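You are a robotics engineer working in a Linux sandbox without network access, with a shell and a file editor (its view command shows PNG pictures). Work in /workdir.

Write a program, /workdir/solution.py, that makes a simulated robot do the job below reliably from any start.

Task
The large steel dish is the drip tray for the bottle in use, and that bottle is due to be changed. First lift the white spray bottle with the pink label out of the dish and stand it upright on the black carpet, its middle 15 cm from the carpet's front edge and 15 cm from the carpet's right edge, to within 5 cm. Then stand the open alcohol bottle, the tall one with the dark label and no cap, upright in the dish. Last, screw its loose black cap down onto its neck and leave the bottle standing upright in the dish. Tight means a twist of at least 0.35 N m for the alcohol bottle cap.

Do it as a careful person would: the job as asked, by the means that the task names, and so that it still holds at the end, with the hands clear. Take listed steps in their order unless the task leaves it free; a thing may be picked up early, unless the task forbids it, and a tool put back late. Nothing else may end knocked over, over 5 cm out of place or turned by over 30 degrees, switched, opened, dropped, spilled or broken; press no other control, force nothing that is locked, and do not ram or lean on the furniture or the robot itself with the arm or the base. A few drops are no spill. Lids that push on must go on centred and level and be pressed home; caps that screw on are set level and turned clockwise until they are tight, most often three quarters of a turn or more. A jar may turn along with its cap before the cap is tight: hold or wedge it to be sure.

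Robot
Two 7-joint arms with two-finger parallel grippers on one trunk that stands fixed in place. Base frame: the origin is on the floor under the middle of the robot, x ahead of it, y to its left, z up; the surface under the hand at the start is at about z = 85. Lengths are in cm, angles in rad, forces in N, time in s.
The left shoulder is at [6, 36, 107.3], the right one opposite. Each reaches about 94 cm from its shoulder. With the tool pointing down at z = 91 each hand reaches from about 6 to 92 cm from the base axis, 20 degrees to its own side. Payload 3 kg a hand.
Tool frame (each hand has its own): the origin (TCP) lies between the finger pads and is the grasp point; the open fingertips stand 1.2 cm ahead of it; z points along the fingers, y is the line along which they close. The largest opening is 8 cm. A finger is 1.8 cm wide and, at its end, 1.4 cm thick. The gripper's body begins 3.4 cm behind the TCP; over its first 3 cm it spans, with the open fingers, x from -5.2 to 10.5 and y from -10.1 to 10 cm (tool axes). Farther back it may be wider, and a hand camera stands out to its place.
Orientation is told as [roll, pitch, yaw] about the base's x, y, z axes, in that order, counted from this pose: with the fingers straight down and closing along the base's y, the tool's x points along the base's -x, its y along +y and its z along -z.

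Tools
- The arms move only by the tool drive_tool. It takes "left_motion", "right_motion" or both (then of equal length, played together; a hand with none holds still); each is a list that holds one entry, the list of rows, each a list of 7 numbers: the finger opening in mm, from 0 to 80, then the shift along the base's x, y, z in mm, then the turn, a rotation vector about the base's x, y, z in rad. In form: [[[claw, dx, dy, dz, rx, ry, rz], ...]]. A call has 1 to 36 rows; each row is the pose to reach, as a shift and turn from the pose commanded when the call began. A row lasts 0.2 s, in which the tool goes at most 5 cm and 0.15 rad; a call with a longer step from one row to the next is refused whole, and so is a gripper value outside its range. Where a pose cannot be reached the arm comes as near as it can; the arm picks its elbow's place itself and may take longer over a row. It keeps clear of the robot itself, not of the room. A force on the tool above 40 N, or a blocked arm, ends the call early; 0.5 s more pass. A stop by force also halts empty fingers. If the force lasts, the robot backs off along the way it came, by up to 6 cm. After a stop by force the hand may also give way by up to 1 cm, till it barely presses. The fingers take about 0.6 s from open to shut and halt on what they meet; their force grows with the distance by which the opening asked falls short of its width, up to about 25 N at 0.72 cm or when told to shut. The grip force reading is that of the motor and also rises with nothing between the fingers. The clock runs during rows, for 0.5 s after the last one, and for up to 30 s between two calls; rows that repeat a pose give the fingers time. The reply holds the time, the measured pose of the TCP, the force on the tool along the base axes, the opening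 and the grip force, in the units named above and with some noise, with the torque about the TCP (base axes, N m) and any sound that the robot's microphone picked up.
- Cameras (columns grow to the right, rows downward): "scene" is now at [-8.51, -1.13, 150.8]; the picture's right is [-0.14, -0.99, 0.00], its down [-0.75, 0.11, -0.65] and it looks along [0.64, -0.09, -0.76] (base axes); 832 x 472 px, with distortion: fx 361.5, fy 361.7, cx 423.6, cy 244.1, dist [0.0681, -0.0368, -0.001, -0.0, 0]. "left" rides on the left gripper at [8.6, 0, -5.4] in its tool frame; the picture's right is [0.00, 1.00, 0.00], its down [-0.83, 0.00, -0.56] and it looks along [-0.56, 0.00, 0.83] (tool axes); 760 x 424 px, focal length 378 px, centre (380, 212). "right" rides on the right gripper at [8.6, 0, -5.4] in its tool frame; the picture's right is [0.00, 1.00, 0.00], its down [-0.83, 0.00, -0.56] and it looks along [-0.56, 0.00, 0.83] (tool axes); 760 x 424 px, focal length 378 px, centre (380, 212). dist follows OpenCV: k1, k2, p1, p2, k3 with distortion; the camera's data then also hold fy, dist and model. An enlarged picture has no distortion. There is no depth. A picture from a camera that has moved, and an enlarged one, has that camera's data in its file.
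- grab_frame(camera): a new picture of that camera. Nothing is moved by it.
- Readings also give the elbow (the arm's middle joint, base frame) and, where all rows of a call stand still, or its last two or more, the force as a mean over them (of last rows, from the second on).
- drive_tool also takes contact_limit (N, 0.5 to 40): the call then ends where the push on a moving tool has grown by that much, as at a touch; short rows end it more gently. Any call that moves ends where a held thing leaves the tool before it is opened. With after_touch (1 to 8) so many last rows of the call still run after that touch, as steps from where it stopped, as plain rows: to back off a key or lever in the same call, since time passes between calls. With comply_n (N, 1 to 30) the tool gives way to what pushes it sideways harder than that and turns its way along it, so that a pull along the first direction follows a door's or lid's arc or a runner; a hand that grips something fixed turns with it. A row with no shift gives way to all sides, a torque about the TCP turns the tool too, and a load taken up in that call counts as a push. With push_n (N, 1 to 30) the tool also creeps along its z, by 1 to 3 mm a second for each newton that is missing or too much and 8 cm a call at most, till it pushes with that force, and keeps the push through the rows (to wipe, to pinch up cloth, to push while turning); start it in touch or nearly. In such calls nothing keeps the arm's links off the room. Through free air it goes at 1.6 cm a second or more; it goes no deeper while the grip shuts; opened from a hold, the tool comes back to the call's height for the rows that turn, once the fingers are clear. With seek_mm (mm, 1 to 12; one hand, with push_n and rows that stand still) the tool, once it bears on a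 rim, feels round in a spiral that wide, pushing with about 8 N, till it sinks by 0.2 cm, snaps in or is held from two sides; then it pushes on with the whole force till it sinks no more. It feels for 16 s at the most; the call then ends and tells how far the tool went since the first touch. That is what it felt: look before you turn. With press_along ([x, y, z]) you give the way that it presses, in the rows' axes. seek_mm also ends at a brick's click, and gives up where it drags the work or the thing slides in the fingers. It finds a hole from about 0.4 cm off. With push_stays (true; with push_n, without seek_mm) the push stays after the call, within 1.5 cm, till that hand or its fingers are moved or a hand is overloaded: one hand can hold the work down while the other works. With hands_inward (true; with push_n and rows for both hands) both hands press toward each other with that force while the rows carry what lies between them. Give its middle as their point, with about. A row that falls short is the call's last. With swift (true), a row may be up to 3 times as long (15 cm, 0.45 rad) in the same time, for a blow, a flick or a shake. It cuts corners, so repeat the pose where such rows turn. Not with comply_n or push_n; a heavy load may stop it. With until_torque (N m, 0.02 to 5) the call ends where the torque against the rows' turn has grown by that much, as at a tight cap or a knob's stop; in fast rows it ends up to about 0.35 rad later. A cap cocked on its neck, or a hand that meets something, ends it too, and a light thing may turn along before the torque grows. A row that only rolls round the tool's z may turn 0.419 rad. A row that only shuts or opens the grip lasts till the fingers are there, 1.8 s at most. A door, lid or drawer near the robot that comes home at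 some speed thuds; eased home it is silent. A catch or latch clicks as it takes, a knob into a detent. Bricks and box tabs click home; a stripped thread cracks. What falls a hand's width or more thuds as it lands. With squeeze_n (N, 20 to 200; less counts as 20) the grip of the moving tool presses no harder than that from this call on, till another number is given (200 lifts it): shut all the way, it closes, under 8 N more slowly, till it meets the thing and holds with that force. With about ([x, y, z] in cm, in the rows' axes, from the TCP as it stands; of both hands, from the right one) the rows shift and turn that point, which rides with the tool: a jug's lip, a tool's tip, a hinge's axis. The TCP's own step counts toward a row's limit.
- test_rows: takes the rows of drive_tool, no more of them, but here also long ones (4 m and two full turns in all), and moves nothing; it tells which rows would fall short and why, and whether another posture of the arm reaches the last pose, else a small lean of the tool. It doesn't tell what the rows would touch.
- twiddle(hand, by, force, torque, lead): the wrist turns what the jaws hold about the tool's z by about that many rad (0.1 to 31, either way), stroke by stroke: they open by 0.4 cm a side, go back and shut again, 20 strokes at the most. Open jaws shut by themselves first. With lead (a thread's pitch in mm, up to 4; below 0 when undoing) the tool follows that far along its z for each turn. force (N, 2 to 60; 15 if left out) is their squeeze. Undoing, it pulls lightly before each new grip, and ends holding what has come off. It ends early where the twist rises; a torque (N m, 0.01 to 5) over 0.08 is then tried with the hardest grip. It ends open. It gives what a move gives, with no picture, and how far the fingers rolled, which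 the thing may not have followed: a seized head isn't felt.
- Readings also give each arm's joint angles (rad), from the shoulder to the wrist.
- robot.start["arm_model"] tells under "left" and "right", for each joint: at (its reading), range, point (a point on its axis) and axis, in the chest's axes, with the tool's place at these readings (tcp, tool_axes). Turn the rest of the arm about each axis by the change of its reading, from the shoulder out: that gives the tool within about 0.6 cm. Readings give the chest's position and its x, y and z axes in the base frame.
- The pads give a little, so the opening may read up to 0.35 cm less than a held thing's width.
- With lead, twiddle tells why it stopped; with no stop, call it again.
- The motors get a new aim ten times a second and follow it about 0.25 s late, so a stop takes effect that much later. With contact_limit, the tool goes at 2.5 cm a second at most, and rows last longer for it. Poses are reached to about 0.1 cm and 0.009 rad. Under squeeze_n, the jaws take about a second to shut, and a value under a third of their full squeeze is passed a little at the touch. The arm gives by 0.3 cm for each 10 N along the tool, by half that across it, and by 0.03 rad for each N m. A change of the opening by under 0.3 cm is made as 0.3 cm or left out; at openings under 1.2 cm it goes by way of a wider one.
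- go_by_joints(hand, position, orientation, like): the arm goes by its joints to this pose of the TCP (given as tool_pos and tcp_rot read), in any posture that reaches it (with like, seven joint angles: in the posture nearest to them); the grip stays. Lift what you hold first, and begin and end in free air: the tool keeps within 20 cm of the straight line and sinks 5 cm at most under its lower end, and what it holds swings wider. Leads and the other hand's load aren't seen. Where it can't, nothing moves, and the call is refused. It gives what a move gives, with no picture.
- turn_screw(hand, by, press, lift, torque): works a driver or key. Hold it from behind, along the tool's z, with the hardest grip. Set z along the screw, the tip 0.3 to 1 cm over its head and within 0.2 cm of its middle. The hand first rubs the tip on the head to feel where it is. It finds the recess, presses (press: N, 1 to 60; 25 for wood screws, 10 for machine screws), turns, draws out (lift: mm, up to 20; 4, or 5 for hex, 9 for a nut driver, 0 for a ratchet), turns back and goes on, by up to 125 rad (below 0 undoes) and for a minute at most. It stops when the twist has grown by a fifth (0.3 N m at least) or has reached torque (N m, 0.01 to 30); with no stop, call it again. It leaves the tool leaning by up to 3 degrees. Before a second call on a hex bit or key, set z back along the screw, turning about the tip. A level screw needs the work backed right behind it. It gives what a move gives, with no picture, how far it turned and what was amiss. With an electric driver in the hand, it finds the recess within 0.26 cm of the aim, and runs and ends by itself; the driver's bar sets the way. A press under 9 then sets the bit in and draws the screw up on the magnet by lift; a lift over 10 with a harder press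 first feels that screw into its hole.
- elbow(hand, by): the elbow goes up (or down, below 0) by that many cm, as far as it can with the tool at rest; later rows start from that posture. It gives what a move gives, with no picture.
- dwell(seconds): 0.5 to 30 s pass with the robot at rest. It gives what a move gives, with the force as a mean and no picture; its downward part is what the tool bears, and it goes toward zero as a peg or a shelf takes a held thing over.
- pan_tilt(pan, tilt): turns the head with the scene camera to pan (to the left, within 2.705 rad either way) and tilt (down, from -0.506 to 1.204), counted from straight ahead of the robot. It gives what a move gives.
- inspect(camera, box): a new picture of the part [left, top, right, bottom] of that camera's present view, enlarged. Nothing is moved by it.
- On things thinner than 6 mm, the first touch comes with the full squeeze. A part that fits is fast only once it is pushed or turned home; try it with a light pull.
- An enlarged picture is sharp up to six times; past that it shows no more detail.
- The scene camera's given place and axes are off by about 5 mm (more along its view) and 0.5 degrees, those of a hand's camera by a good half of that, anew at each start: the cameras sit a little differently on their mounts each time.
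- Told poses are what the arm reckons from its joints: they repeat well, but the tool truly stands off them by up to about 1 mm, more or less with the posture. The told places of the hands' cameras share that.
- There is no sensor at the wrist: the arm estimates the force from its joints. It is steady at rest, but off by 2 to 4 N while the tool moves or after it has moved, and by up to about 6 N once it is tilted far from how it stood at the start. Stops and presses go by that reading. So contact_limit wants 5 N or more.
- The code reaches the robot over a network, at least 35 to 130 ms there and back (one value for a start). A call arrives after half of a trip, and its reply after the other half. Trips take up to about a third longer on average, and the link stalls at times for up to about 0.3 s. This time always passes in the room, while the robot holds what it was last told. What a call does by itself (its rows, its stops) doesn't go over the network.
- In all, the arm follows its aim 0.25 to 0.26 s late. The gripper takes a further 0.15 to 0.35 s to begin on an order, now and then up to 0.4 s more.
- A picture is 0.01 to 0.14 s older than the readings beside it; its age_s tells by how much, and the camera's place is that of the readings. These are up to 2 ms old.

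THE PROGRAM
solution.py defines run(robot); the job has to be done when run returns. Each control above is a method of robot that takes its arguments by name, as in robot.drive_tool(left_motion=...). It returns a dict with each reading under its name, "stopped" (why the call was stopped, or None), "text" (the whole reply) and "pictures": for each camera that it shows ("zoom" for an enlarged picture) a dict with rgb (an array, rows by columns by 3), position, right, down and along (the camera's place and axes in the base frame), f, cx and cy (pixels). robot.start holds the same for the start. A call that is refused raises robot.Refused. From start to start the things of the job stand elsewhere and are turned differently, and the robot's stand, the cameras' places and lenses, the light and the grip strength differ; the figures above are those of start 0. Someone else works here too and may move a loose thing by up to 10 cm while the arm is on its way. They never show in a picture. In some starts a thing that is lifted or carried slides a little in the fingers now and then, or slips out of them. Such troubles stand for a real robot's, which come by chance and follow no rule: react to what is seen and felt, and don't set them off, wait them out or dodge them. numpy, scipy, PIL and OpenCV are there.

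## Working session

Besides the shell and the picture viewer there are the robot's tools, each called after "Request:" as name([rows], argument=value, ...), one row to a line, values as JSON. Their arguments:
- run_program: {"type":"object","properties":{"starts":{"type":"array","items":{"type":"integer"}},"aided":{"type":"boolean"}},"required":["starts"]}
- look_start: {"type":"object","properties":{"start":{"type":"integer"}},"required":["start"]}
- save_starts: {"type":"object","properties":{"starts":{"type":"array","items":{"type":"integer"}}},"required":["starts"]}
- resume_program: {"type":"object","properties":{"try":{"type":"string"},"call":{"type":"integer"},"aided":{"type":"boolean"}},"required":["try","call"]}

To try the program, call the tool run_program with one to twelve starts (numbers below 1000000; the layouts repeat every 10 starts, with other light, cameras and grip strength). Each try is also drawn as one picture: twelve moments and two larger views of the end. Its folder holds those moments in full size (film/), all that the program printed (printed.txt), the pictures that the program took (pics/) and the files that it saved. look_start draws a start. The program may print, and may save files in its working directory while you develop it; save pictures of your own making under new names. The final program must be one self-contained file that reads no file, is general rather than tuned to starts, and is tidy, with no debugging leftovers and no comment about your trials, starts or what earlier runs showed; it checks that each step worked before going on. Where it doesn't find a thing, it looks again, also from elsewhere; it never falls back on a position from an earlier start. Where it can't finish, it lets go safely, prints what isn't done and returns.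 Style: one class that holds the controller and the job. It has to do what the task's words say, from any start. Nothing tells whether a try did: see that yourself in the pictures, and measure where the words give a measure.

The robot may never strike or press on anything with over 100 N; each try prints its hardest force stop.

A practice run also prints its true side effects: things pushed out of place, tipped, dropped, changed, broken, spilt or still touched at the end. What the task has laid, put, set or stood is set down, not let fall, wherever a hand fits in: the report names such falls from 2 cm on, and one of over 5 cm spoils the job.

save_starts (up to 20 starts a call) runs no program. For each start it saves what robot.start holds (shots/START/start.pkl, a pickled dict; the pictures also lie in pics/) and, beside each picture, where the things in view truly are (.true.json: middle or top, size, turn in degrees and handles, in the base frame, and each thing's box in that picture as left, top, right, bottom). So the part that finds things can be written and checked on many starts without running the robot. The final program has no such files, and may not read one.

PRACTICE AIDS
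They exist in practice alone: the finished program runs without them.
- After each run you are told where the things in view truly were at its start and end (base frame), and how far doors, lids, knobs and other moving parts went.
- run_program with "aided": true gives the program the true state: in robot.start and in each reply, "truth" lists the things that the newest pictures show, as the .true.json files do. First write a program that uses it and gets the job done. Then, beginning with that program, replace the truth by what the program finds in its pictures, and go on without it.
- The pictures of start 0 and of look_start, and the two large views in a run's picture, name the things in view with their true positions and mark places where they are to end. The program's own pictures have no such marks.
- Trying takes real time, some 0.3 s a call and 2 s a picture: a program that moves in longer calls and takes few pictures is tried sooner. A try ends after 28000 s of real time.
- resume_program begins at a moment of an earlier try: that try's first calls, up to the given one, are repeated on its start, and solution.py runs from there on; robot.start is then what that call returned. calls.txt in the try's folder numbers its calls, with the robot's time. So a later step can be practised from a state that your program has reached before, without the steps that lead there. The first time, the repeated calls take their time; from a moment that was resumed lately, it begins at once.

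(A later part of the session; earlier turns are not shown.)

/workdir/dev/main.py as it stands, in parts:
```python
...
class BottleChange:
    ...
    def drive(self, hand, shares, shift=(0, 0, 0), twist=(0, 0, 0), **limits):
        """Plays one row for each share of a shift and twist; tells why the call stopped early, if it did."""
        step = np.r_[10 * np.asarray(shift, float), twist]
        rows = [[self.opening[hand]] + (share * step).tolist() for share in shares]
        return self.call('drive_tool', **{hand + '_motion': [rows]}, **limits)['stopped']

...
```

```bash
cd /workdir; awk '$1>=158 && $1<=248' runs/020_start41/diag.txt | grep -v -E "watch_cap|find|fit cap|fit spray" | sed -E 's/drive_tool //; s/ +/ /g' | cut -c1-175 | awk '{k=$0; sub(/^[0-9]+ /,"",k); print}' | head -120
```

```text
158 . left t 249.2 [ 47.98 30.02 125.07] gap 7.99 F [1.5, -2.5, -1.2] M 0.06 0.38 q [ 0.4 -0.4 -0.2 2. -0.1 1.5 0.2]
158 !! job
158 [ grasp alcohol bottle 9.0
159 . right t 251.0 [ 39.15 -35.49 115.02] gap 7.99 F [2.0, 3.1, 3.1] M 0.01 0.32 q [-0.3 -0.1 -0.2 2.3 0.9 2.2 0.7]
161 fit alcohol bottle [ 35.34 -25.39 86.4 ] yaw 18 lean 0.0 score 0.61 err [ 0.14 -0.19 0. ] cpu 0.4
162 . right t 259.6 [ 39.16 -35.65 96.42] gap 7.99 F [0.3, 2.9, 2.4] M 0.1 0.22 q [-0.3 0.3 -0.2 2.3 0.8 2. 0.3]
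163 fit alcohol bottle [ 35.23 -25.3 86.4 ] yaw 20 lean 0.0 score 0.72 err [ 0.03 -0.1 0. ] cpu 0.6
164 . right t 262.9 [ 37.36 -30.83 95.38] gap 7.99 F [2.4, 2.5, 2.5] M 0.07 0.43 q [-0.2 0.3 -0.2 2.5 0.9 1.9 0.3]
165 fit alcohol bottle [ 35.24 -25.32 86.4 ] yaw 20 lean 0.0 score 0.7 err [ 0.04 -0.12 0. ] cpu 0.6
165 [ align_scene_camera alcohol bottle
165 ] align_scene_camera None {'left': array([-0.01, -0.08, -0.04]), 'right': array([0.35, 0.15, 0.08]), 'scene': array([ 0.16, -0.69, 0. ])}
166 . right t 266.5 [ 35.32 -25.36 95.41] gap 7.99 F [1.6, 2.3, 1.7] M 0.03 0.23 q [-0.2 0.2 -0.1 2.6 1. 1.8 0.3]
167 . right t 268.4 [ 35.27 -25.37 95.4 ] gap 4.56 F [0.1, 2.0, 1.1] M -0.01 0.07 q [-0.2 0.2 -0.1 2.6 1. 1.8 0.3]
167 [ align_scene_camera alcohol bottle
167 ] align_scene_camera None {'left': array([-0.01, -0.08, -0.04]), 'right': array([0.35, 0.15, 0.08]), 'scene': array([ 0.16, -0.69, 0. ])}
167 ] grasp None
167 [ measure_neck
168 . left t 275.0 [ 35.26 -25.28 112.97] gap 7.99 F [2.7, 0.5, 0.9] M 0.03 0.25 q [ 1. 0.4 0.2 1.4 -0.1 1.4 -0.3]
169 . left t 279.6 [ 35.25 -25.36 112.98] gap 7.99 F [1.9, -1.0, -0.5] M 0.06 0.27 q [ 0.8 0.4 0.4 1.4 -0.2 1.4 -1.8]
170 fit neck [ 35.05 -25.28 104.8 ] yaw 19 lean 0.0 score 0.71 err [-0.15 -0.08 0. ] cpu 0.1
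171 . left t 284.3 [ 35.24 -25.33 113. ] gap 7.99 F [2.7, -1.2, -1.7] M -0.05 0.28 q [ 0.9 0.4 0.2 1.4 -0.1 1.4 -0.3]
172 fit neck [ 35.12 -25.31 104.8 ] yaw 22 lean 0.0 score 0.63 err [-0.08 -0.11 0. ] cpu 0.1
173 . left t 288.8 [ 35.3 -25.32 112.98] gap 7.99 F [1.8, -0.3, -2.6] M 0.0 0.32 q [ 1.1 0.4 0. 1.4 -0. 1.4 1.1]
174 fit neck [ 35.2 -25.23 104.8 ] yaw 20 lean 0.0 score 0.65 err [-0. -0.03 0. ] cpu 0.1
174 ] measure_neck None {'left': array([-0.08, -0.06, -0.04]), 'right': array([0.35, 0.15, 0.08]), 'scene': array([ 0.16, -0.69, 0. ])}
174 [ take_cap
178 . left t 293.9 [ 25.05 10.9 115. ] gap 7.99 F [2.7, -0.9, -1.5] M 0.04 0.48 q [ 1. -0.8 -0.1 2.6 -0.1 1.4 1. ]
180 . left t 302.7 [25.05 10.49 94.93] gap 5.48 F [3.3, -1.6, -0.2] M 0.13 0.35 q [ 1. -0.5 -0.1 2.9 -0.1 0.7 1. ]
182 . left t 305.6 [24.99 10.46 89.44] gap 5.48 F [2.2, -2.2, -1.1] M 0.14 0.37 q [ 1. -0.3 -0.1 3. -0.1 0.5 1. ]
184 . left t 307.6 [24.99 10.43 86.47] gap 5.48 F [3.0, -0.4, -0.8] M 0.1 0.37 q [ 1. -0.2 -0.1 3. -0.1 0.4 1. ]
185 . left t 309.3 [24.99 10.44 86.47] gap 3.19 F [3.0, -0.4, -0.9] M 0.07 0.38 q [ 1. -0.2 -0.1 3. -0.1 0.4 1. ]
185 ] take_cap None
186 . left t 310.3 [25.03 10.45 90.43] gap 3.19 F [1.8, -1.3, -1.2] M 0.0 0.3 q [ 1. -0.4 -0.1 3. -0.1 0.6 1. ]
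188 . left t 313.4 [ 24.98 10.46 113.04] gap 3.19 F [2.5, 0.6, -2.4] M 0.05 0.31 q [ 1. -0.8 -0.1 2.6 -0.1 1.3 1. ]
190 . left t 317.9 [ 35.14 -25.26 112.97] gap 3.19 F [1.7, -1.4, -1.2] M 0.08 0.34 q [ 1.1 0.4 0. 1.4 -0. 1.4 1.1]
191 [ seat_cap
192 . left t 321.1 [ 35.02 -25.27 106.78] gap 3.19 F [3.1, -1.0, 0.4] M 0.12 0.32 q [ 1.1 0.4 0. 1.5 -0. 1.2 1.1]
193 . left t 322.1 [ 35.12 -25.29 106.79] gap 3.19 F [3.1, -1.2, 0.5] M 0.14 0.32 q [ 1.1 0.4 0. 1.5 -0. 1.2 1.1]
194 . left t 326.8 [ 35.07 -25.24 105.21] gap 3.19 F [1.9, -0.3, 0.1] M 0.13 0.3 q [ 1.1 0.4 0. 1.5 -0. 1.2 1.1]
194 > stopped in row 21 (left hand): the force on the tool changed by as much as was asked; the commanded pose now lies on the row's line, as far along as the tool got
194 ] seat_cap True
194 [ tighten_cap
195 . left t 328.3 [ 35.06 -25.24 105.21] gap 4.19 F [2.0, -1.2, 0.2] M 0.1 0.35 q [ 1.1 0.4 0. 1.5 -0. 1.2 1.1]
196 . twiddle left t 364.7 [ 34.9 -25.24 104.98] gap 4.91 F [1.1, -1.1, 0.9] M 0.05 0.36 q [ 0.8 0.4 0.4 1.6 -0.2 1.2 -1.1]
196 > fingers rolled: 4.922
196 > strokes: 5
196 > stopped: the twist at the wrist rose to the torque asked for
196 !! CHANGE alcohol bottle right [ 0. -0. 0.1] tilt 4 z 86.5
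196 [ cap_resists
197 . left t 366.7 [ 34.87 -25.21 105.02] gap 4.91 F [3.1, -2.4, -3.5] M 0.07 0.36 q [ 0.8 0.4 0.4 1.6 -0.2 1.2 -0.6]
198 . left t 368.4 [ 34.83 -25.19 105.01] gap 3.24 F [2.6, -2.0, -2.9] M 0.06 0.34 q [ 0.8 0.4 0.4 1.6 -0.2 1.2 -0.6]
199 . left t 369.8 [ 34.83 -25.19 105.01] gap 3.24 F [2.8, -2.1, -1.6] M 0.32 0.1 q [ 0.8 0.4 0.4 1.6 -0.2 1.2 -0.6]
200 . left t 371.1 [ 34.83 -25.18 105.01] gap 3.24 F [2.9, -1.6, -0.6] M 0.49 -0.16 q [ 0.8 0.4 0.4 1.6 -0.2 1.2 -0.6]
201 . left t 372.5 [ 34.83 -25.18 105.01] gap 3.24 F [2.1, -2.7, -1.1] M 0.49 -0.18 q [ 0.8 0.4 0.4 1.6 -0.2 1.2 -0.6]
202 . left t 373.8 [ 34.85 -25.17 105.01] gap 3.24 F [2.9, -3.3, -1.8] M 0.39 -0.14 q [ 0.8 0.4 0.4 1.6 -0.2 1.2 -0.6]
203 . left t 375.2 [ 34.86 -25.16 105. ] gap 3.24 F [2.8, -0.2, -0.2] M 0.38 -0.2 q [ 0.8 0.4 0.4 1.6 -0.2 1.2 -0.6]
204 . left t 376.5 [ 34.87 -25.19 105.01] gap 3.21 F [2.7, -1.3, 0.3] M 0.44 -0.2 q [ 0.8 0.4 0.4 1.6 -0.2 1.2 -0.6]
205 . left t 377.9 [ 34.88 -25.18 105.01] gap 3.21 F [1.5, -1.8, -0.7] M 0.31 -0.04 q [ 0.8 0.4 0.4 1.6 -0.2 1.2 -0.7]
206 . left t 379.2 [ 34.87 -25.17 105.01] gap 3.21 F [0.1, -1.7, -0.7] M 0.38 -0.04 q [ 0.8 0.4 0.4 1.6 -0.2 1.2 -0.7]
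207 . left t 380.6 [ 34.86 -25.17 105.02] gap 3.21 F [0.4, -2.6, 0.4] M 0.47 0.13 q [ 0.8 0.4 0.4 1.6 -0.2 1.2 -0.7]
208 . left t 381.9 [ 34.87 -25.16 105.02] gap 3.21 F [2.3, -1.8, -0.5] M 0.54 0.02 q [ 0.8 0.4 0.4 1.6 -0.2 1.2 -0.7]
209 . left t 383.3 [ 34.87 -25.15 105.01] gap 3.19 F [2.3, -1.4, -0.8] M 0.59 0.01 q [ 0.8 0.4 0.4 1.6 -0.2 1.2 -0.7]
210 . left t 384.6 [ 34.87 -25.18 105.01] gap 3.19 F [3.4, 0.7, -0.9] M 0.59 -0.08 q [ 0.8 0.4 0.4 1.6 -0.2 1.2 -0.8]
211 . left t 385.6 [ 34.88 -25.18 105.01] gap 3.19 F [3.1, -0.5, -0.5] M 0.39 0.05 q [ 0.8 0.4 0.4 1.6 -0.2 1.2 -0.7]
212 . left t 387.4 [ 34.86 -25.18 104.92] gap 3.32 F [1.3, -1.1, -2.2] M 0.08 0.39 q [ 0.8 0.4 0.4 1.6 -0.2 1.2 -0.8]
213 . left t 388.8 [ 34.86 -25.18 104.92] gap 3.62 F [2.4, -1.4, -1.8] M 0.09 0.43 q [ 0.8 0.4 0.4 1.6 -0.2 1.2 -0.8]
214 . left t 390.1 [ 34.85 -25.18 104.92] gap 3.92 F [2.4, -1.4, -1.8] M 0.07 0.44 q [ 0.8 0.4 0.4 1.6 -0.2 1.2 -0.8]
215 . left t 391.5 [ 34.85 -25.18 104.92] gap 4.32 F [2.4, -1.4, -1.9] M 0.09 0.45 q [ 0.8 0.4 0.4 1.6 -0.2 1.2 -0.8]
216 . left t 392.8 [ 34.86 -25.2 104.99] gap 4.62 F [3.3, -1.5, -0.8] M 0.05 0.44 q [ 0.8 0.4 0.4 1.6 -0.2 1.2 -0.8]
216 ] cap_resists False
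217 . twiddle left t 409.1 [ 34.71 -25.09 105.04] gap 4.91 F [3.5, -0.2, 0.0] M 0.1 0.31 q [ 0.7 0.5 0.6 1.6 -0.3 1.2 -1.9]
217 > fingers rolled: 1.047
217 > strokes: 3
217 > stopped: the twist at the wrist rose to the torque asked for
217 !! CHANGE alcohol bottle right [-0. 0. 0.1] tilt 1 z 86.4
217 !! CHANGE cap None [ 0.3 -0.6 -0.1] tilt 1 z 103.4
217 [ cap_resists
218 . left t 411.0 [ 34.66 -25.11 105.06] gap 4.91 F [2.0, -1.5, -0.8] M 0.1 0.41 q [ 0.7 0.4 0.5 1.6 -0.2 1.2 -1.4]
219 . left t 412.8 [ 34.7 -25.18 105.09] gap 3.24 F [2.4, -1.4, 1.9] M 0.13 0.36 q [ 0.7 0.5 0.5 1.6 -0.2 1.2 -1.4]
220 . left t 414.1 [ 34.74 -25.12 105.08] gap 3.24 F [2.3, -3.0, -0.3] M 0.3 0.18 q [ 0.7 0.4 0.5 1.6 -0.2 1.2 -1.4]
221 . left t 415.5 [ 34.75 -25.13 105.07] gap 3.24 F [3.5, -2.9, 3.1] M 0.57 -0.01 q [ 0.7 0.4 0.5 1.6 -0.2 1.2 -1.5]
222 . left t 416.8 [ 34.76 -25.14 105.07] gap 3.24 F [1.7, -2.2, 1.2] M 0.65 -0.06 q [ 0.7 0.4 0.5 1.6 -0.2 1.2 -1.5]
223 . left t 418.2 [ 34.78 -25.14 105.06] gap 3.21 F [2.6, -1.1, 1.2] M 0.61 -0.08 q [ 0.7 0.4 0.5 1.6 -0.2 1.2 -1.5]
224 . left t 419.5 [ 34.79 -25.15 105.07] gap 3.21 F [3.1, -1.0, -0.2] M 0.6 -0.11 q [ 0.7 0.5 0.5 1.6 -0.2 1.2 -1.5]
225 . left t 420.9 [ 34.77 -25.16 105.06] gap 3.21 F [4.0, -3.1, -1.8] M 0.54 -0.1 q [ 0.7 0.5 0.5 1.6 -0.2 1.2 -1.5]
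226 . left t 422.2 [ 34.76 -25.16 105.07] gap 3.21 F [3.7, -2.1, -1.3] M 0.52 -0.07 q [ 0.7 0.5 0.5 1.6 -0.2 1.2 -1.5]
227 . left t 423.6 [ 34.76 -25.16 105.07] gap 3.21 F [2.5, -2.1, -0.3] M 0.56 -0.08 q [ 0.7 0.5 0.5 1.6 -0.2 1.2 -1.6]
228 . left t 424.9 [ 34.75 -25.16 105.07] gap 3.21 F [3.7, 0.0, 0.8] M 0.5 -0.06 q [ 0.7 0.5 0.5 1.6 -0.2 1.2 -1.6]
229 . left t 426.3 [ 34.74 -25.16 105.07] gap 3.21 F [2.8, 0.2, -0.3] M 0.49 -0.08 q [ 0.7 0.5 0.5 1.6 -0.2 1.2 -1.6]
230 . left t 427.6 [ 34.74 -25.15 105.06] gap 3.21 F [2.2, 0.3, -1.3] M 0.59 -0.21 q [ 0.7 0.5 0.5 1.6 -0.2 1.2 -1.6]
231 . left t 429.0 [ 34.73 -25.15 105.06] gap 3.19 F [1.0, -1.3, 3.3] M 0.6 -0.3 q [ 0.7 0.5 0.5 1.6 -0.2 1.2 -1.6]
232 . left t 429.9 [ 34.72 -25.15 105.07] gap 3.19 F [1.4, -0.1, 1.2] M 0.31 0.06 q [ 0.7 0.5 0.5 1.6 -0.2 1.2 -1.6]
233 . left t 431.8 [ 34.73 -25.17 105.07] gap 3.29 F [2.6, -0.3, -0.3] M 0.0 0.38 q [ 0.7 0.5 0.5 1.6 -0.2 1.2 -1.6]
234 . left t 433.1 [ 34.72 -25.17 105.07] gap 3.59 F [2.6, -0.8, -0.3] M -0.02 0.39 q [ 0.7 0.5 0.5 1.6 -0.2 1.2 -1.6]
235 . left t 434.5 [ 34.73 -25.17 105.07] gap 3.89 F [2.6, -0.8, -0.3] M 0.0 0.39 q [ 0.7 0.5 0.5 1.6 -0.2 1.2 -1.6]
236 . left t 435.9 [ 34.72 -25.17 105.07] gap 4.29 F [2.6, -0.8, -0.3] M -0.01 0.38 q [ 0.7 0.5 0.5 1.6 -0.2 1.2 -1.6]
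237 . left t 437.2 [ 34.72 -25.17 105.07] gap 4.59 F [2.6, -0.8, -0.2] M 0.0 0.37 q [ 0.7 0.5 0.5 1.6 -0.2 1.2 -1.6]
237 ] cap_resists False
238 . twiddle left t 466.1 [ 34.67 -24.49 105.33] gap 5.0 F [3.0, -2.1, -0.7] M -0.01 0.32 q [ 0.5 0.5 0.8 1.6 -0.4 1.2 -3. ]
238 > fingers rolled: 2.007
238 > strokes: 4
238 !! CHANGE alcohol bottle right [ 0.1 -0. -0.1] tilt 5 z 86.5
238 !! CHANGE cap None [ 0.2 -0.8 0.1] tilt 5 z 103.6
238 ] tighten_cap False
238 [ take_cap_off
239 . twiddle left t 481.3 [ 34.52 -24.31 105.26] gap 0.0 F [1.1, -1.1, -0.1] M 0.04 0.22 q [ 0.5 0.5 0.7 1.6 -0.4 1.2 -2.6]
239 > fingers rolled: -0.367
239 > strokes: 1
239 > stopped: the grip shut on nothing
239 !! CHANGE alcohol bottle right [0.1 0. 0. ] tilt 10 z 86.6
239 !! CHANGE cap None [ 0.4 -0.6 0. ] tilt 10 z 103.6
240 . left t 482.6 [ 34.52 -24.31 105.26] gap 0.0 F [1.1, -1.1, -0.2] M 0.03 0.23 q [ 0.5 0.5 0.7 1.6 -0.4 1.2 -2.6]
241 . left t 484.4 [ 34.55 -24.33 108.23] gap 0.0 F [3.0, -1.8, -1.1] M 0.11 0.22 q [ 0.5 0.5 0.8 1.5 -0.3 1.3 -2.6]
241 ] take_cap_off None
241 [ put_cap_back
242 . left t 485.8 [ 34.54 -24.33 108.21] gap 0.0 F [3.0, -1.8, -1.2] M 0.12 0.22 q [ 0.5 0.5 0.8 1.5 -0.3 1.3 -2.6]
243 . left t 487.5 [ 34.54 -24.32 108.21] gap 0.41 F [3.0, -1.8, -1.1] M 0.11 0.23 q [ 0.5 0.5 0.8 1.5 -0.3 1.3 -2.6]
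244 . left t 488.9 [ 34.54 -24.32 108.21] gap 0.59 F [2.9, -1.8, -1.1] M 0.1 0.22 q [ 0.5 0.5 0.8 1.5 -0.3 1.3 -2.6]
245 . left t 490.4 [ 34.54 -24.32 108.21] gap 1.11 F [3.0, -1.8, -1.2] M 0.1 0.22 q [ 0.5 0.5 0.8 1.5 -0.3 1.3 -2.6]
246 . left t 492.4 [ 34.54 -24.32 108.21] gap 5.48 F [3.0, -1.8, -1.2] M 0.1 0.24 q [ 0.5 0.5 0.8 1.5 -0.3 1.3 -2.6]
```

```bash
cd /workdir; wc dev/main.py; cat dev/main.py | sed -n 1,420p
```

```text
  856  4989 43637 dev/main.py
"""Changes the bottle in the drip tray: spray bottle onto the carpet, alcohol bottle into the dish, cap screwed on.

Things are found by their colours and then measured by laying their outlines on the edges in a picture. The right
hand carries the bottles low and in short, watched steps, and holds the alcohol bottle while the left screws its cap.
"""
import itertools

import cv2
import numpy as np
from scipy.spatial.transform import Rotation

UP = np.array([0.0, 0.0, 1.0])
SPRAY, ALCOHOL = 'spray bottle', 'alcohol bottle'

# Heights in the base frame, cm.
TABLE, CARPET, DISH_FLOOR, DISH_RIM = 85.0, 85.6, 86.4, 89.2
ABOVE_ALL = 115.0
# The right hand takes bottles from the side: heights above the foot, and distances from which it looks first.
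CARRY_GRIP, HOLD_GRIP, HIGHEST_GRIP = 10.4, 9.0, 13.0
FAR, NEAR = 11.0, 6.0
# Degrees by which the square bottle stands askew between the pads, for each cm that they stay wider than it is.
SKEW_PER_CM = 48.0
# The left hand takes the cap from above: TCP over the cap's foot, and over a top that it looks at.
CAP_GRIP, CAP_HEIGHT, NECK_HEIGHT, LOOK_DOWN = 1.45, 1.7, 18.4, 8.2
# Twists in N m: what the cap is turned with, and what both wrists must then feel.
CAP_TORQUE, PROOF_TORQUE = 0.6, 0.5
# Places (x, y, z) and headings of the left hand: where it waits, and from where it helps to search.
LEFT_REST = ((48, 30, 125), 180)
LEFT_LOOKOUTS = [((40, 32, 125), 90), ((32, 28, 122), 140)]
# The level right hand seen from above, as circles: (ahead of the TCP, to the side, radius).
HAND_PLAN = np.array([(0, 0, 3), (-1, 4.5, 1.8), (-1, -4.5, 1.8), (-6, 7.5, 3), (-6, 3, 3), (-6, -3, 3), (-6, -7.5, 3),
                      (-13, 0, 6), (-20, 0, 6.5), (-27, 0, 7.5)])

# Shapes in cm from the middle of a thing's foot. A ring is (height, half width, corner radius).
# "sides" are runs of rings that make the silhouette, "near" rings show on the camera's side, "whole" rings all round.
SHAPES = {
    SPRAY: dict(
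        sides=[[(0.5, 2.82, 2.82), (14.8, 2.82, 2.82), (15.5, 2.55, 2.55), (16.87, 1.33, 1.33), (18.47, 1.33, 1.33)],
               [(19.0, 0.75, 0.75), (20.2, 0.75, 0.75)]],
        near=[(0.4, 2.8, 2.8), (14.82, 2.82, 2.82), (16.87, 1.33, 1.33), (19.0, 0.75, 0.75)],
        whole=[(18.47, 1.33, 1.33)]),
    ALCOHOL: dict(
        sides=[[(0.3, 2.28, 1.0), (14.4, 2.28, 1.0), (15.5, 1.95, 0.85), (16.9, 1.0, 0.42), (18.4, 1.0, 0.42)]],
        near=[(6.85, 2.28, 1.0), (7.1, 2.28, 1.0), (14.5, 2.28, 1.0)],
        whole=[(18.4, 1.02, 0.42)]),
    'capped bottle': dict(
        sides=[[(0.3, 2.28, 1.0), (14.4, 2.28, 1.0), (15.5, 1.95, 0.85)], [(17.0, 1.65, 1.65), (18.6, 1.65, 1.65)]],
        near=[(6.85, 2.28, 1.0), (7.1, 2.28, 1.0), (14.5, 2.28, 1.0), (17.0, 1.65, 1.65)],
        whole=[(18.7, 1.62, 1.62)]),
    'neck': dict(whole=[(0.0, 1.04, 0.4), (0.0, 0.92, 0.32)]),
    'cap': dict(sides=[[(0.0, 1.65, 1.65), (1.6, 1.65, 1.65)]], near=[(0.0, 1.65, 1.65)], whole=[(1.7, 1.62, 1.62)]),
    'dish': dict(whole=[(4.2, 7.45, 7.45), (4.2, 7.2, 7.2)]),
    'fingers': dict(lines=[((0.88, 4.25, 1.0), (0.88, 5.35, 1.02)), ((0.88, 4.97, -0.4), (0.88, 4.94, 0.95)),
                           ((0.88, 5.47, -0.4), (0.88, 5.44, 0.95)), ((0.88, 4.2, -0.52), (0.88, 4.8, -0.52)),
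                           ((0.88, 4.95, -0.72), (0.88, 5.46, -1.51)), ((0.88, 5.7, -0.68), (0.88, 6.2, -1.45)),
                           ((0.75, 4.84, -0.55), (-0.4, 4.82, -0.55))]),
}
# How far a shape's match must stand out to count as seen.
SEEN = {SPRAY: 0.38, ALCOHOL: 0.43, 'neck': 0.45, 'cap': 0.55, 'dish': 0.33, 'fingers': 0.5, 'carpet': 0.7,
        'held': 0.3}
# Colour bands of a thing: (colour, radius, lowest and highest level, shift toward the camera).
COLOURS = {
    SPRAY: [('pink', 0.8, 9.5, 13.5, 2.6), ('pale', 0.5, 16.0, 18.0, 1.0), ('pale', 1.0, 4.0, 6.5, 2.6)],
    ALCOHOL: [('dark', 1.0, 8.5, 13.0, 2.3), ('pale', 0.5, 15.5, 18.0, 1.0), ('pale', 1.0, 2.0, 5.0, 2.3),
              ('wood', 5.0, 0.0, 2.0, 0.0)],
    'cap': [('grey', 1.2, 0.6, 1.6, 0.0), ('wood', 2.8, 0.5, 1.0, 0.0), ('wood', 4.0, 0.5, 1.0, 0.0)],
    'dish': [('pale', 6.2, 2.5, 3.5, 0.0), ('pale', 4.5, 3.0, 4.0, 0.0), ('wood', 9.2, 1.5, 2.5, 0.0)],
}


class BottleChange:
    """Controller and job. Lengths are in cm; headings are in degrees, counted from the base's x axis."""

    def __init__(self, robot):
        self.robot = robot
        self.state = dict(robot.start)
        self.opening = dict(left=80.0, right=80.0)
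        self.holding = dict(left=None, right=None)
        self.camera_error = dict(left=np.zeros(3), right=np.zeros(3), scene=np.zeros(3))
        self.scene_aligned = False
        self.overview = None
        self.place, self.axes = {}, {}
        self.in_hand = {}
        self.cap_home = None
        self.done = set()

    # ---------------------------------------------------------------- geometry

    @staticmethod
    def turn(axis, degrees):
        return Rotation.from_rotvec(np.radians(degrees) * np.asarray(axis)).as_matrix()

    @staticmethod
    def toward(heading):
        return np.array([np.cos(np.radians(heading)), np.sin(np.radians(heading)), 0.0])

    @staticmethod
    def heading_of(vector):
        return np.degrees(np.arctan2(vector[1], vector[0]))

    @staticmethod
    def project(view, points):
        ray = np.asarray(points, float) - view['position']
        depth = np.maximum(ray @ view['along'], 0.1)
        x, y = ray @ view['right'] / depth, ray @ view['down'] / depth
        if 'dist' in view:
            square = np.minimum(x * x + y * y, 2.0)
            gain = 1 + view['dist'][0] * square + view['dist'][1] * square ** 2
            x, y = x * gain, y * gain
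        return np.stack([view['cx'] + view['f'] * x, view['cy'] + view.get('fy', view['f']) * y], -1)

    @staticmethod
    def ring(height, half, corner, count=72):
        """Points and outward normals round a square with rounded corners (a circle if corner equals half)."""
        angle = (np.arange(count) + 0.5) * 2 * np.pi / count
        ray = np.c_[np.cos(angle), np.sin(angle)]
        edge = ray * half * 1.2
        for _ in range(4):
            point = ray * np.linalg.norm(edge, axis=1, keepdims=True)
            inner = np.clip(point, corner - half, half - corner)
            normal = (point - inner) / np.linalg.norm(point - inner, axis=1, keepdims=True)
            edge = inner + corner * normal
        return np.c_[edge, np.full(count, height)], np.c_[normal, np.zeros(count)]

    def outline(self, name, eye):
        """Points and directions of the edges that a thing shows to an eye, all in the thing's own frame."""
        shape, points, tangents = SHAPES['capped bottle' if name == ALCOHOL and 'cap' in self.done else name], [], []
        for line in shape.get('lines', []):
            for a, b in (np.array(line), np.array(line) * [1, -1, 1]):
                points.append(np.linspace(a, b, 12))
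                tangents.append(np.tile(b - a, (12, 1)))
        for ring in shape.get('near', []) + shape.get('whole', []):
            point, normal = self.ring(*ring)
            sight = (eye - point)[:, :2]
            seen = (ring in shape['whole']) | ((normal[:, :2] * sight).sum(1) > 0.15 * np.linalg.norm(sight, axis=1))
            points.append(point[seen])
            tangents.append(np.cross(UP, normal[seen]))
        for side in shape.get('sides', []):
            for low, high in zip(side, side[1:]):
                (a, normal), (b, _) = self.ring(*low, 360), self.ring(*high, 360)
                facing = (np.cross(np.cross(UP, normal), b - a) * (eye - a)).sum(1) > 0
                steps = np.linspace(0, 1, int(3 * (high[0] - low[0])) + 4)[1:-1, None]
                for i in np.flatnonzero(facing != np.roll(facing, 1)):
                    points.append(a[i] + steps * (b[i] - a[i]))
                    tangents.append(np.tile(b[i] - a[i], (len(steps), 1)))
        return np.vstack(points), np.vstack(tangents)

    # ---------------------------------------------------------------- reading pictures

    @staticmethod
    def edge_distances(view):
        """For each of 16 directions, every pixel's distance to the nearest edge that runs that way."""
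        if 'edges' not in view:
            image = cv2.GaussianBlur(np.sqrt(view['rgb'].astype(np.float32) + 4), (0, 0), 1.2)
            gx, gy = cv2.Sobel(image, -1, 1, 0), cv2.Sobel(image, -1, 0, 1)
            xx, yy, xy = (gx * gx).sum(2), (gy * gy).sum(2), (gx * gy).sum(2)
            angle = 0.5 * np.arctan2(2 * xy, xx - yy)
            size = 100 * np.sqrt(0.5 * (xx + yy + np.hypot(2 * xy, xx - yy)))
            low = max(90.0, 1.8 * float(np.median(size)))
            thin = cv2.Canny(np.int16(size * np.cos(angle)), np.int16(size * np.sin(angle)), low, 1.6 * low,
                             L2gradient=True) > 0
            runs = [thin & (np.abs(np.sin(angle - k * np.pi / 16)) < 0.25) for k in range(16)]
            view['edges'] = np.minimum([cv2.distanceTransform(np.uint8(~run), cv2.DIST_L2, 5) for run in runs], 1e3)
        return view['edges']

    def match(self, view, name, place, axes, shifts, slack):
        """The share of a thing's outline that lies on edges of the picture, for each shift of its place."""
        points, tangents = self.outline(name, axes.T @ (view['position'] - place))
        points, tangents = place + points @ axes.T, tangents @ axes.T
        run = self.project(view, points + 0.01 * tangents) - self.project(view, points)
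        way = np.round((np.arctan2(run[:, 1], run[:, 0]) / np.pi + 0.5) * 16).astype(int) % 16
        edges = self.edge_distances(view)
        column, row = np.moveaxis(self.project(view, points + shifts[:, None]), -1, 0)
        inside = (column > 1) & (column < edges.shape[2] - 1) & (row > 1) & (row < edges.shape[1] - 1)
        gap = edges[way, np.where(inside, row, 0).astype(int), np.where(inside, column, 0).astype(int)]
        return (inside / (1 + (gap / slack) ** 2)).sum(1) / np.maximum(inside.sum(1), 0.6 * len(points))

    def fit(self, view, name, place, axes, reach, lines=np.eye(3)[:2], turns=(0,), about=UP, pivot=0.0):
        """Shifts a shape along some lines and turns it about a point on its axis until it lies best on the edges.

        Returns its place, its axes and how far the match stands out from that of the places round it (0 to 1)."""
        def grid(span, step):
            counts = np.round(np.broadcast_to(span, len(lines)) / step).astype(int)
            return step * np.array(list(itertools.product(*[range(-n, n + 1) for n in counts]))) @ lines

        def posed(angle):
            turned = self.turn(about, angle) @ axes
            return place + pivot * (axes[:, 2] - turned[:, 2]), turned

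        pixel = np.linalg.norm(place - view['position']) / view['f']
        step, pitch = max(2.5 * pixel, np.max(reach) / 25), np.ptp(turns) / max(len(turns) - 1, 1)
        shifts = coarse = grid(reach, step)
        for _ in range(5):
            slack = max(1.5, 0.6 * step / pixel)
            scores = np.array([self.match(view, name, *posed(angle), shifts, slack) for angle in turns])
            best_turn, best_shift = np.unravel_index(scores.argmax(), scores.shape)
            angle, shift = turns[best_turn], shifts[best_shift]
            step, pitch = step / 2, pitch / 2
            turns, shifts = np.unique(angle + pitch * np.arange(-2, 3)), shift + grid(3 * step, step)
        place, axes = posed(angle)
        chance = np.median(self.match(view, name, place, axes, coarse[::5], slack))
        return place + shift, axes, (scores.max() - chance) / (1 - chance)

    @staticmethod
    def colour_masks(view):
        """Sorts the pixels by colour, with the bench's wood as the white balance."""
        rgb = cv2.GaussianBlur(view['rgb'].astype(np.float32), (0, 0), 0.8) + 3
        warm = rgb[(rgb[..., 0] > 1.45 * rgb[..., 2]) & (rgb[..., 1] > 0.65 * rgb[..., 0])]
        if len(warm) > 1000:
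            rgb *= [200, 160, 110] / np.median(warm[warm[:, 1] >= np.median(warm[:, 1])], axis=0)
        red, green, blue = np.moveaxis(rgb, -1, 0)
        grey = red < 1.5 * blue
        return dict(pink=(red > 1.9 * green) & (blue > 0.95 * green), dark=(green < 45) & (red < 60), grey=grey,
                    pale=grey & (green > 52), black=grey & (green < 85), wood=~grey & (green > 45))

    def share(self, view, mask, points):
        """The share of each set of points that falls on a mask."""
        column, row = np.moveaxis(self.project(view, points).astype(int), -1, 0)
        inside = (column >= 0) & (column < mask.shape[1]) & (row >= 0) & (row < mask.shape[0])
        return (inside & mask[row * inside, column * inside]).mean(-1)

    def candidates(self, view, name):
        """The places on the bench where a thing's colours show, best first."""
        feet = np.stack(np.meshgrid(np.arange(18, 80, 0.5), np.arange(-50, 45, 0.5), [TABLE], indexing='ij'), -1)
        if name != 'dish':
            feet[..., 2] = self.ground(feet)
        sight = (view['position'] - feet) * [1, 1, 0]
        sight /= np.linalg.norm(sight, axis=-1, keepdims=True) + 1e-6
        masks, score = self.colour_masks(view), 1.0
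        for colour, radius, low, high, shift in COLOURS[name]:
            band = np.vstack([self.ring(height, radius, radius, 12)[0] for height in np.linspace(low, high, 3)])
            score *= 0.1 + self.share(view, masks[colour], feet + shift * sight + band)
        score = cv2.GaussianBlur(score, (0, 0), 1.0)
        peaks = (score == cv2.dilate(score, np.ones((11, 11)))) & (score > 0.2)
        return feet[peaks][np.argsort(-score[peaks]), 0]

    def carpet_corner(self, view):
        """The carpet's front right corner, its axes along the two edges, and how well those edges show."""
        corners = np.stack(np.meshgrid(np.arange(30, 80, 0.6), np.arange(-45, 20, 0.6), [CARPET], indexing='ij'), -1)
        masks, run, found = self.colour_masks(view), np.arange(2.0, 40.0, 1.5)[:, None], []
        for angle in range(-12, 13, 3):
            axes, score = self.turn(UP, angle), 0.0
            for colour, inset in (('black', 1.0), ('wood', -1.0)):
                edges = np.r_[run * [1, 0, 0] + [0, inset, 0], run * [0, 1, 0] + [inset, 0, 0]]
                score += self.share(view, masks[colour], corners + edges @ axes.T) / 2
            score = cv2.GaussianBlur(score, (0, 0), 1.0)
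            found.append((corners.reshape(-1, 3)[score.argmax()], axes, score.max()))
        return max(found, key=lambda entry: entry[2])

    def ground(self, places):
        """The height of what lies under some places: the dish's floor, the carpet or the bare bench."""
        places = np.asarray(places)
        height = np.full(places.shape[:-1], TABLE)
        if 'carpet' in self.place:
            height[(((places - self.place['carpet']) @ self.axes['carpet'])[..., :2] > 0).all(-1)] = CARPET
        if 'dish' in self.place:
            height[np.linalg.norm((places - self.place['dish'])[..., :2], axis=-1) < 6] = DISH_FLOOR
        return height

    # ---------------------------------------------------------------- moving

    def call(self, control, **arguments):
        reply = getattr(self.robot, control)(**arguments)
        self.state.update(reply)
        return reply

    def aim(self, heading, pitch):
        """Tool axes. At pitch 0 the fingers point down, the camera toward the heading; at 90 they point that way."""
        return self.turn(UP, heading - 180) @ self.turn([0, 1, 0], pitch) @ np.diag([-1.0, 1.0, -1.0])

    def pose(self, hand):
        turned = Rotation.from_euler('xyz', self.state[hand + '_tcp_rot']).as_matrix()
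        return np.array(self.state[hand + '_tool_pos']), turned @ self.aim(180, 0)

    def is_at(self, hand, place, axes):
        tcp, tool = self.pose(hand)
        return np.linalg.norm(tcp - place) < 0.5 and Rotation.from_matrix(axes @ tool.T).magnitude() < 0.04

    def gap(self, hand):
        return self.state[hand + '_finger_gap']

    def drive(self, hand, shares, shift=(0, 0, 0), twist=(0, 0, 0), **limits):
        """Plays one row for each share of a shift and twist; tells why the call stopped early, if it did."""
        step = np.r_[10 * np.asarray(shift, float), twist]
        rows = [[self.opening[hand]] + (share * step).tolist() for share in shares]
        return self.call('drive_tool', **{hand + '_motion': [rows]}, **limits)['stopped']

    def move(self, hand, place, axes=None, **limits):
        """Eases the tool to a pose and tells whether it got there."""
        start, start_axes = self.pose(hand)
        axes = start_axes if axes is None else axes
        twist = Rotation.from_matrix(axes @ start_axes.T).as_rotvec()
        count = int(np.clip(np.ceil(max(np.linalg.norm(place - start) / 2, np.linalg.norm(twist) / 0.08)), 2, 36))
        time = np.arange(1, count + 1) / count
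        self.drive(hand, time * time * (3 - 2 * time), place - start, twist, **limits)
        return self.is_at(hand, place, axes)

    def creep(self, hand, place, axes=None):
        """Moves slowly among the things and stops at a touch; tells whether the tool got there."""
        return self.move(hand, place, axes, contact_limit=9)

    def touch_down(self, hand, depth, step):
        """Lowers the tool in fine steps and tells whether it met something."""
        count = min(36, int(np.ceil(depth / step)))
        return bool(self.drive(hand, np.arange(1, count + 1), -step * UP, contact_limit=6))

    def jaws(self, hand, opening):
        self.opening[hand] = float(opening)
        self.drive(hand, np.zeros(4))

    def release(self, hand, opening):
        """Opens the jaws by degrees, so that the pads come off without a jolt."""
        for step in 10 * self.gap(hand) + np.array([1, 4, 7, 11]):
            self.jaws(hand, min(step, opening))
        self.jaws(hand, opening)

    def fly(self, hand, place, axes):
        """Rises above everything on the bench, then goes to a pose up there."""
        start, tool = self.pose(hand)
        if start[2] < ABOVE_ALL - 3:
            self.move(hand, np.r_[start[:2], ABOVE_ALL])
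        if hand == 'left' and -110 < self.heading_of(tool[:, 0]) < 20:
            # Unwinds the wrist, which the shortest turn would run into its stop.
            self.move(hand, self.pose(hand)[0], self.aim(60, 0))
        return self.is_at(hand, place, axes) or self.move(hand, place, axes) or self.move(hand, place, axes)

    def rest_left(self):
        self.fly('left', LEFT_REST[0], self.aim(LEFT_REST[1], 0))

    def rest_right(self):
        self.fly('right', (50, -38, ABOVE_ALL + 3), self.aim(125, 90))

    # ---------------------------------------------------------------- looking

    def look(self, camera, around=None, width=220):
        """A picture with its camera's place put right; with "around", an enlarged part of the scene."""
        if around is None:
            view = dict(self.call('grab_frame', camera=camera)['pictures'][camera])
        else:
            half = np.array([0.5, 0.285]) * width
            middle = np.clip(self.project(self.overview, around), half, self.overview['rgb'].shape[1::-1] - half)
            box = np.r_[middle - half, middle + half].tolist()
            view = dict(self.call('inspect', camera=camera, box=box)['pictures']['zoom'])
        error = self.camera_error[camera]
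        view['position'] = view['position'] - (error if camera == 'scene' else self.pose(camera)[1] @ error)
        if camera == 'scene' and around is None:
            self.overview = view
        return view

    def align_hand_camera(self, hand):
        """Learns how the camera sits on its mount from where it sees the open fingers."""
        for _ in range(4):
            tcp, tool = self.pose(hand)
            seen, _, score = self.fit(self.look(hand), 'fingers', tcp, tool, 1.1, lines=tool.T)
            if score > SEEN['fingers']:
                self.camera_error[hand] += tool.T @ (seen - tcp)
                return
            self.move(hand, tcp, self.turn(UP, -15) @ tool)
        raise RuntimeError(f'the {hand} camera does not show its fingers')

    def align_scene_camera(self, name):
        """Learns the scene camera's error from a bottle that the right hand has just measured."""
        known = self.place[name]
        if not self.scene_aligned and self.track(name, reach=4):
            error = self.place[name] - known
            self.camera_error['scene'] += error
            self.place = {thing: place - error for thing, place in self.place.items()}
            self.scene_aligned = True

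    def track(self, name, camera='scene', guess=None, reach=2.5, margin=0.0):
        """Measures a standing thing near where it is thought to be; tells whether it is there."""
        guess = np.r_[(self.place[name] if guess is None else guess)[:2], TABLE]
        if name != 'dish':
            guess[2] = self.ground(guess)
        middle = guess + UP * (10 if name in (SPRAY, ALCOHOL) else 2)
        view = self.look(camera, middle if camera == 'scene' else None, 140 if name == 'cap' else 220)
        turns = np.arange(0, 90, 7.5) if name == ALCOHOL else (0,)
        place, axes, score = self.fit(view, name, guess, np.eye(3), reach, turns=turns)
        if score < SEEN[name] + margin or np.abs(place - guess).max() > reach:
            return False
        self.place[name], self.axes[name] = place, axes
        return True

    def viewpoints(self):
        """Goes through ever more ways of looking at the bench and names the camera to use for each."""
        yield 'scene'
        if not self.holding['right']:
            self.rest_right()
        if not self.holding['left']:
            self.rest_left()
        yield 'scene'
        if not self.holding['left']:
            for place, heading in LEFT_LOOKOUTS:
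                self.fly('left', place, self.aim(heading, 0))
                yield 'left'
            self.rest_left()
        yield 'scene'

    def find(self, name):
        """Makes sure where a thing stands: at its last place, or else anywhere on the bench."""
        if name in self.place and self.track(name):
            return
        for camera in self.viewpoints():
            view = self.look(camera)
            if name == 'carpet':
                corner, axes, score = self.carpet_corner(view)
                found = score > SEEN[name]
                if found:
                    self.place[name], self.axes[name] = corner, axes
            else:
                margin = 0.1 if name == 'dish' else 0.0
                found = any(self.track(name, camera, guess, 3.0, margin) for guess in self.candidates(view, name)[:4])
            if found:
                if camera == 'left':
                    self.rest_left()
                return
        raise RuntimeError(f'the {name} is not to be seen standing on the bench')

    def stays(self, *names):
        """Looks at things again and tells whether they all still stand where they were."""
```

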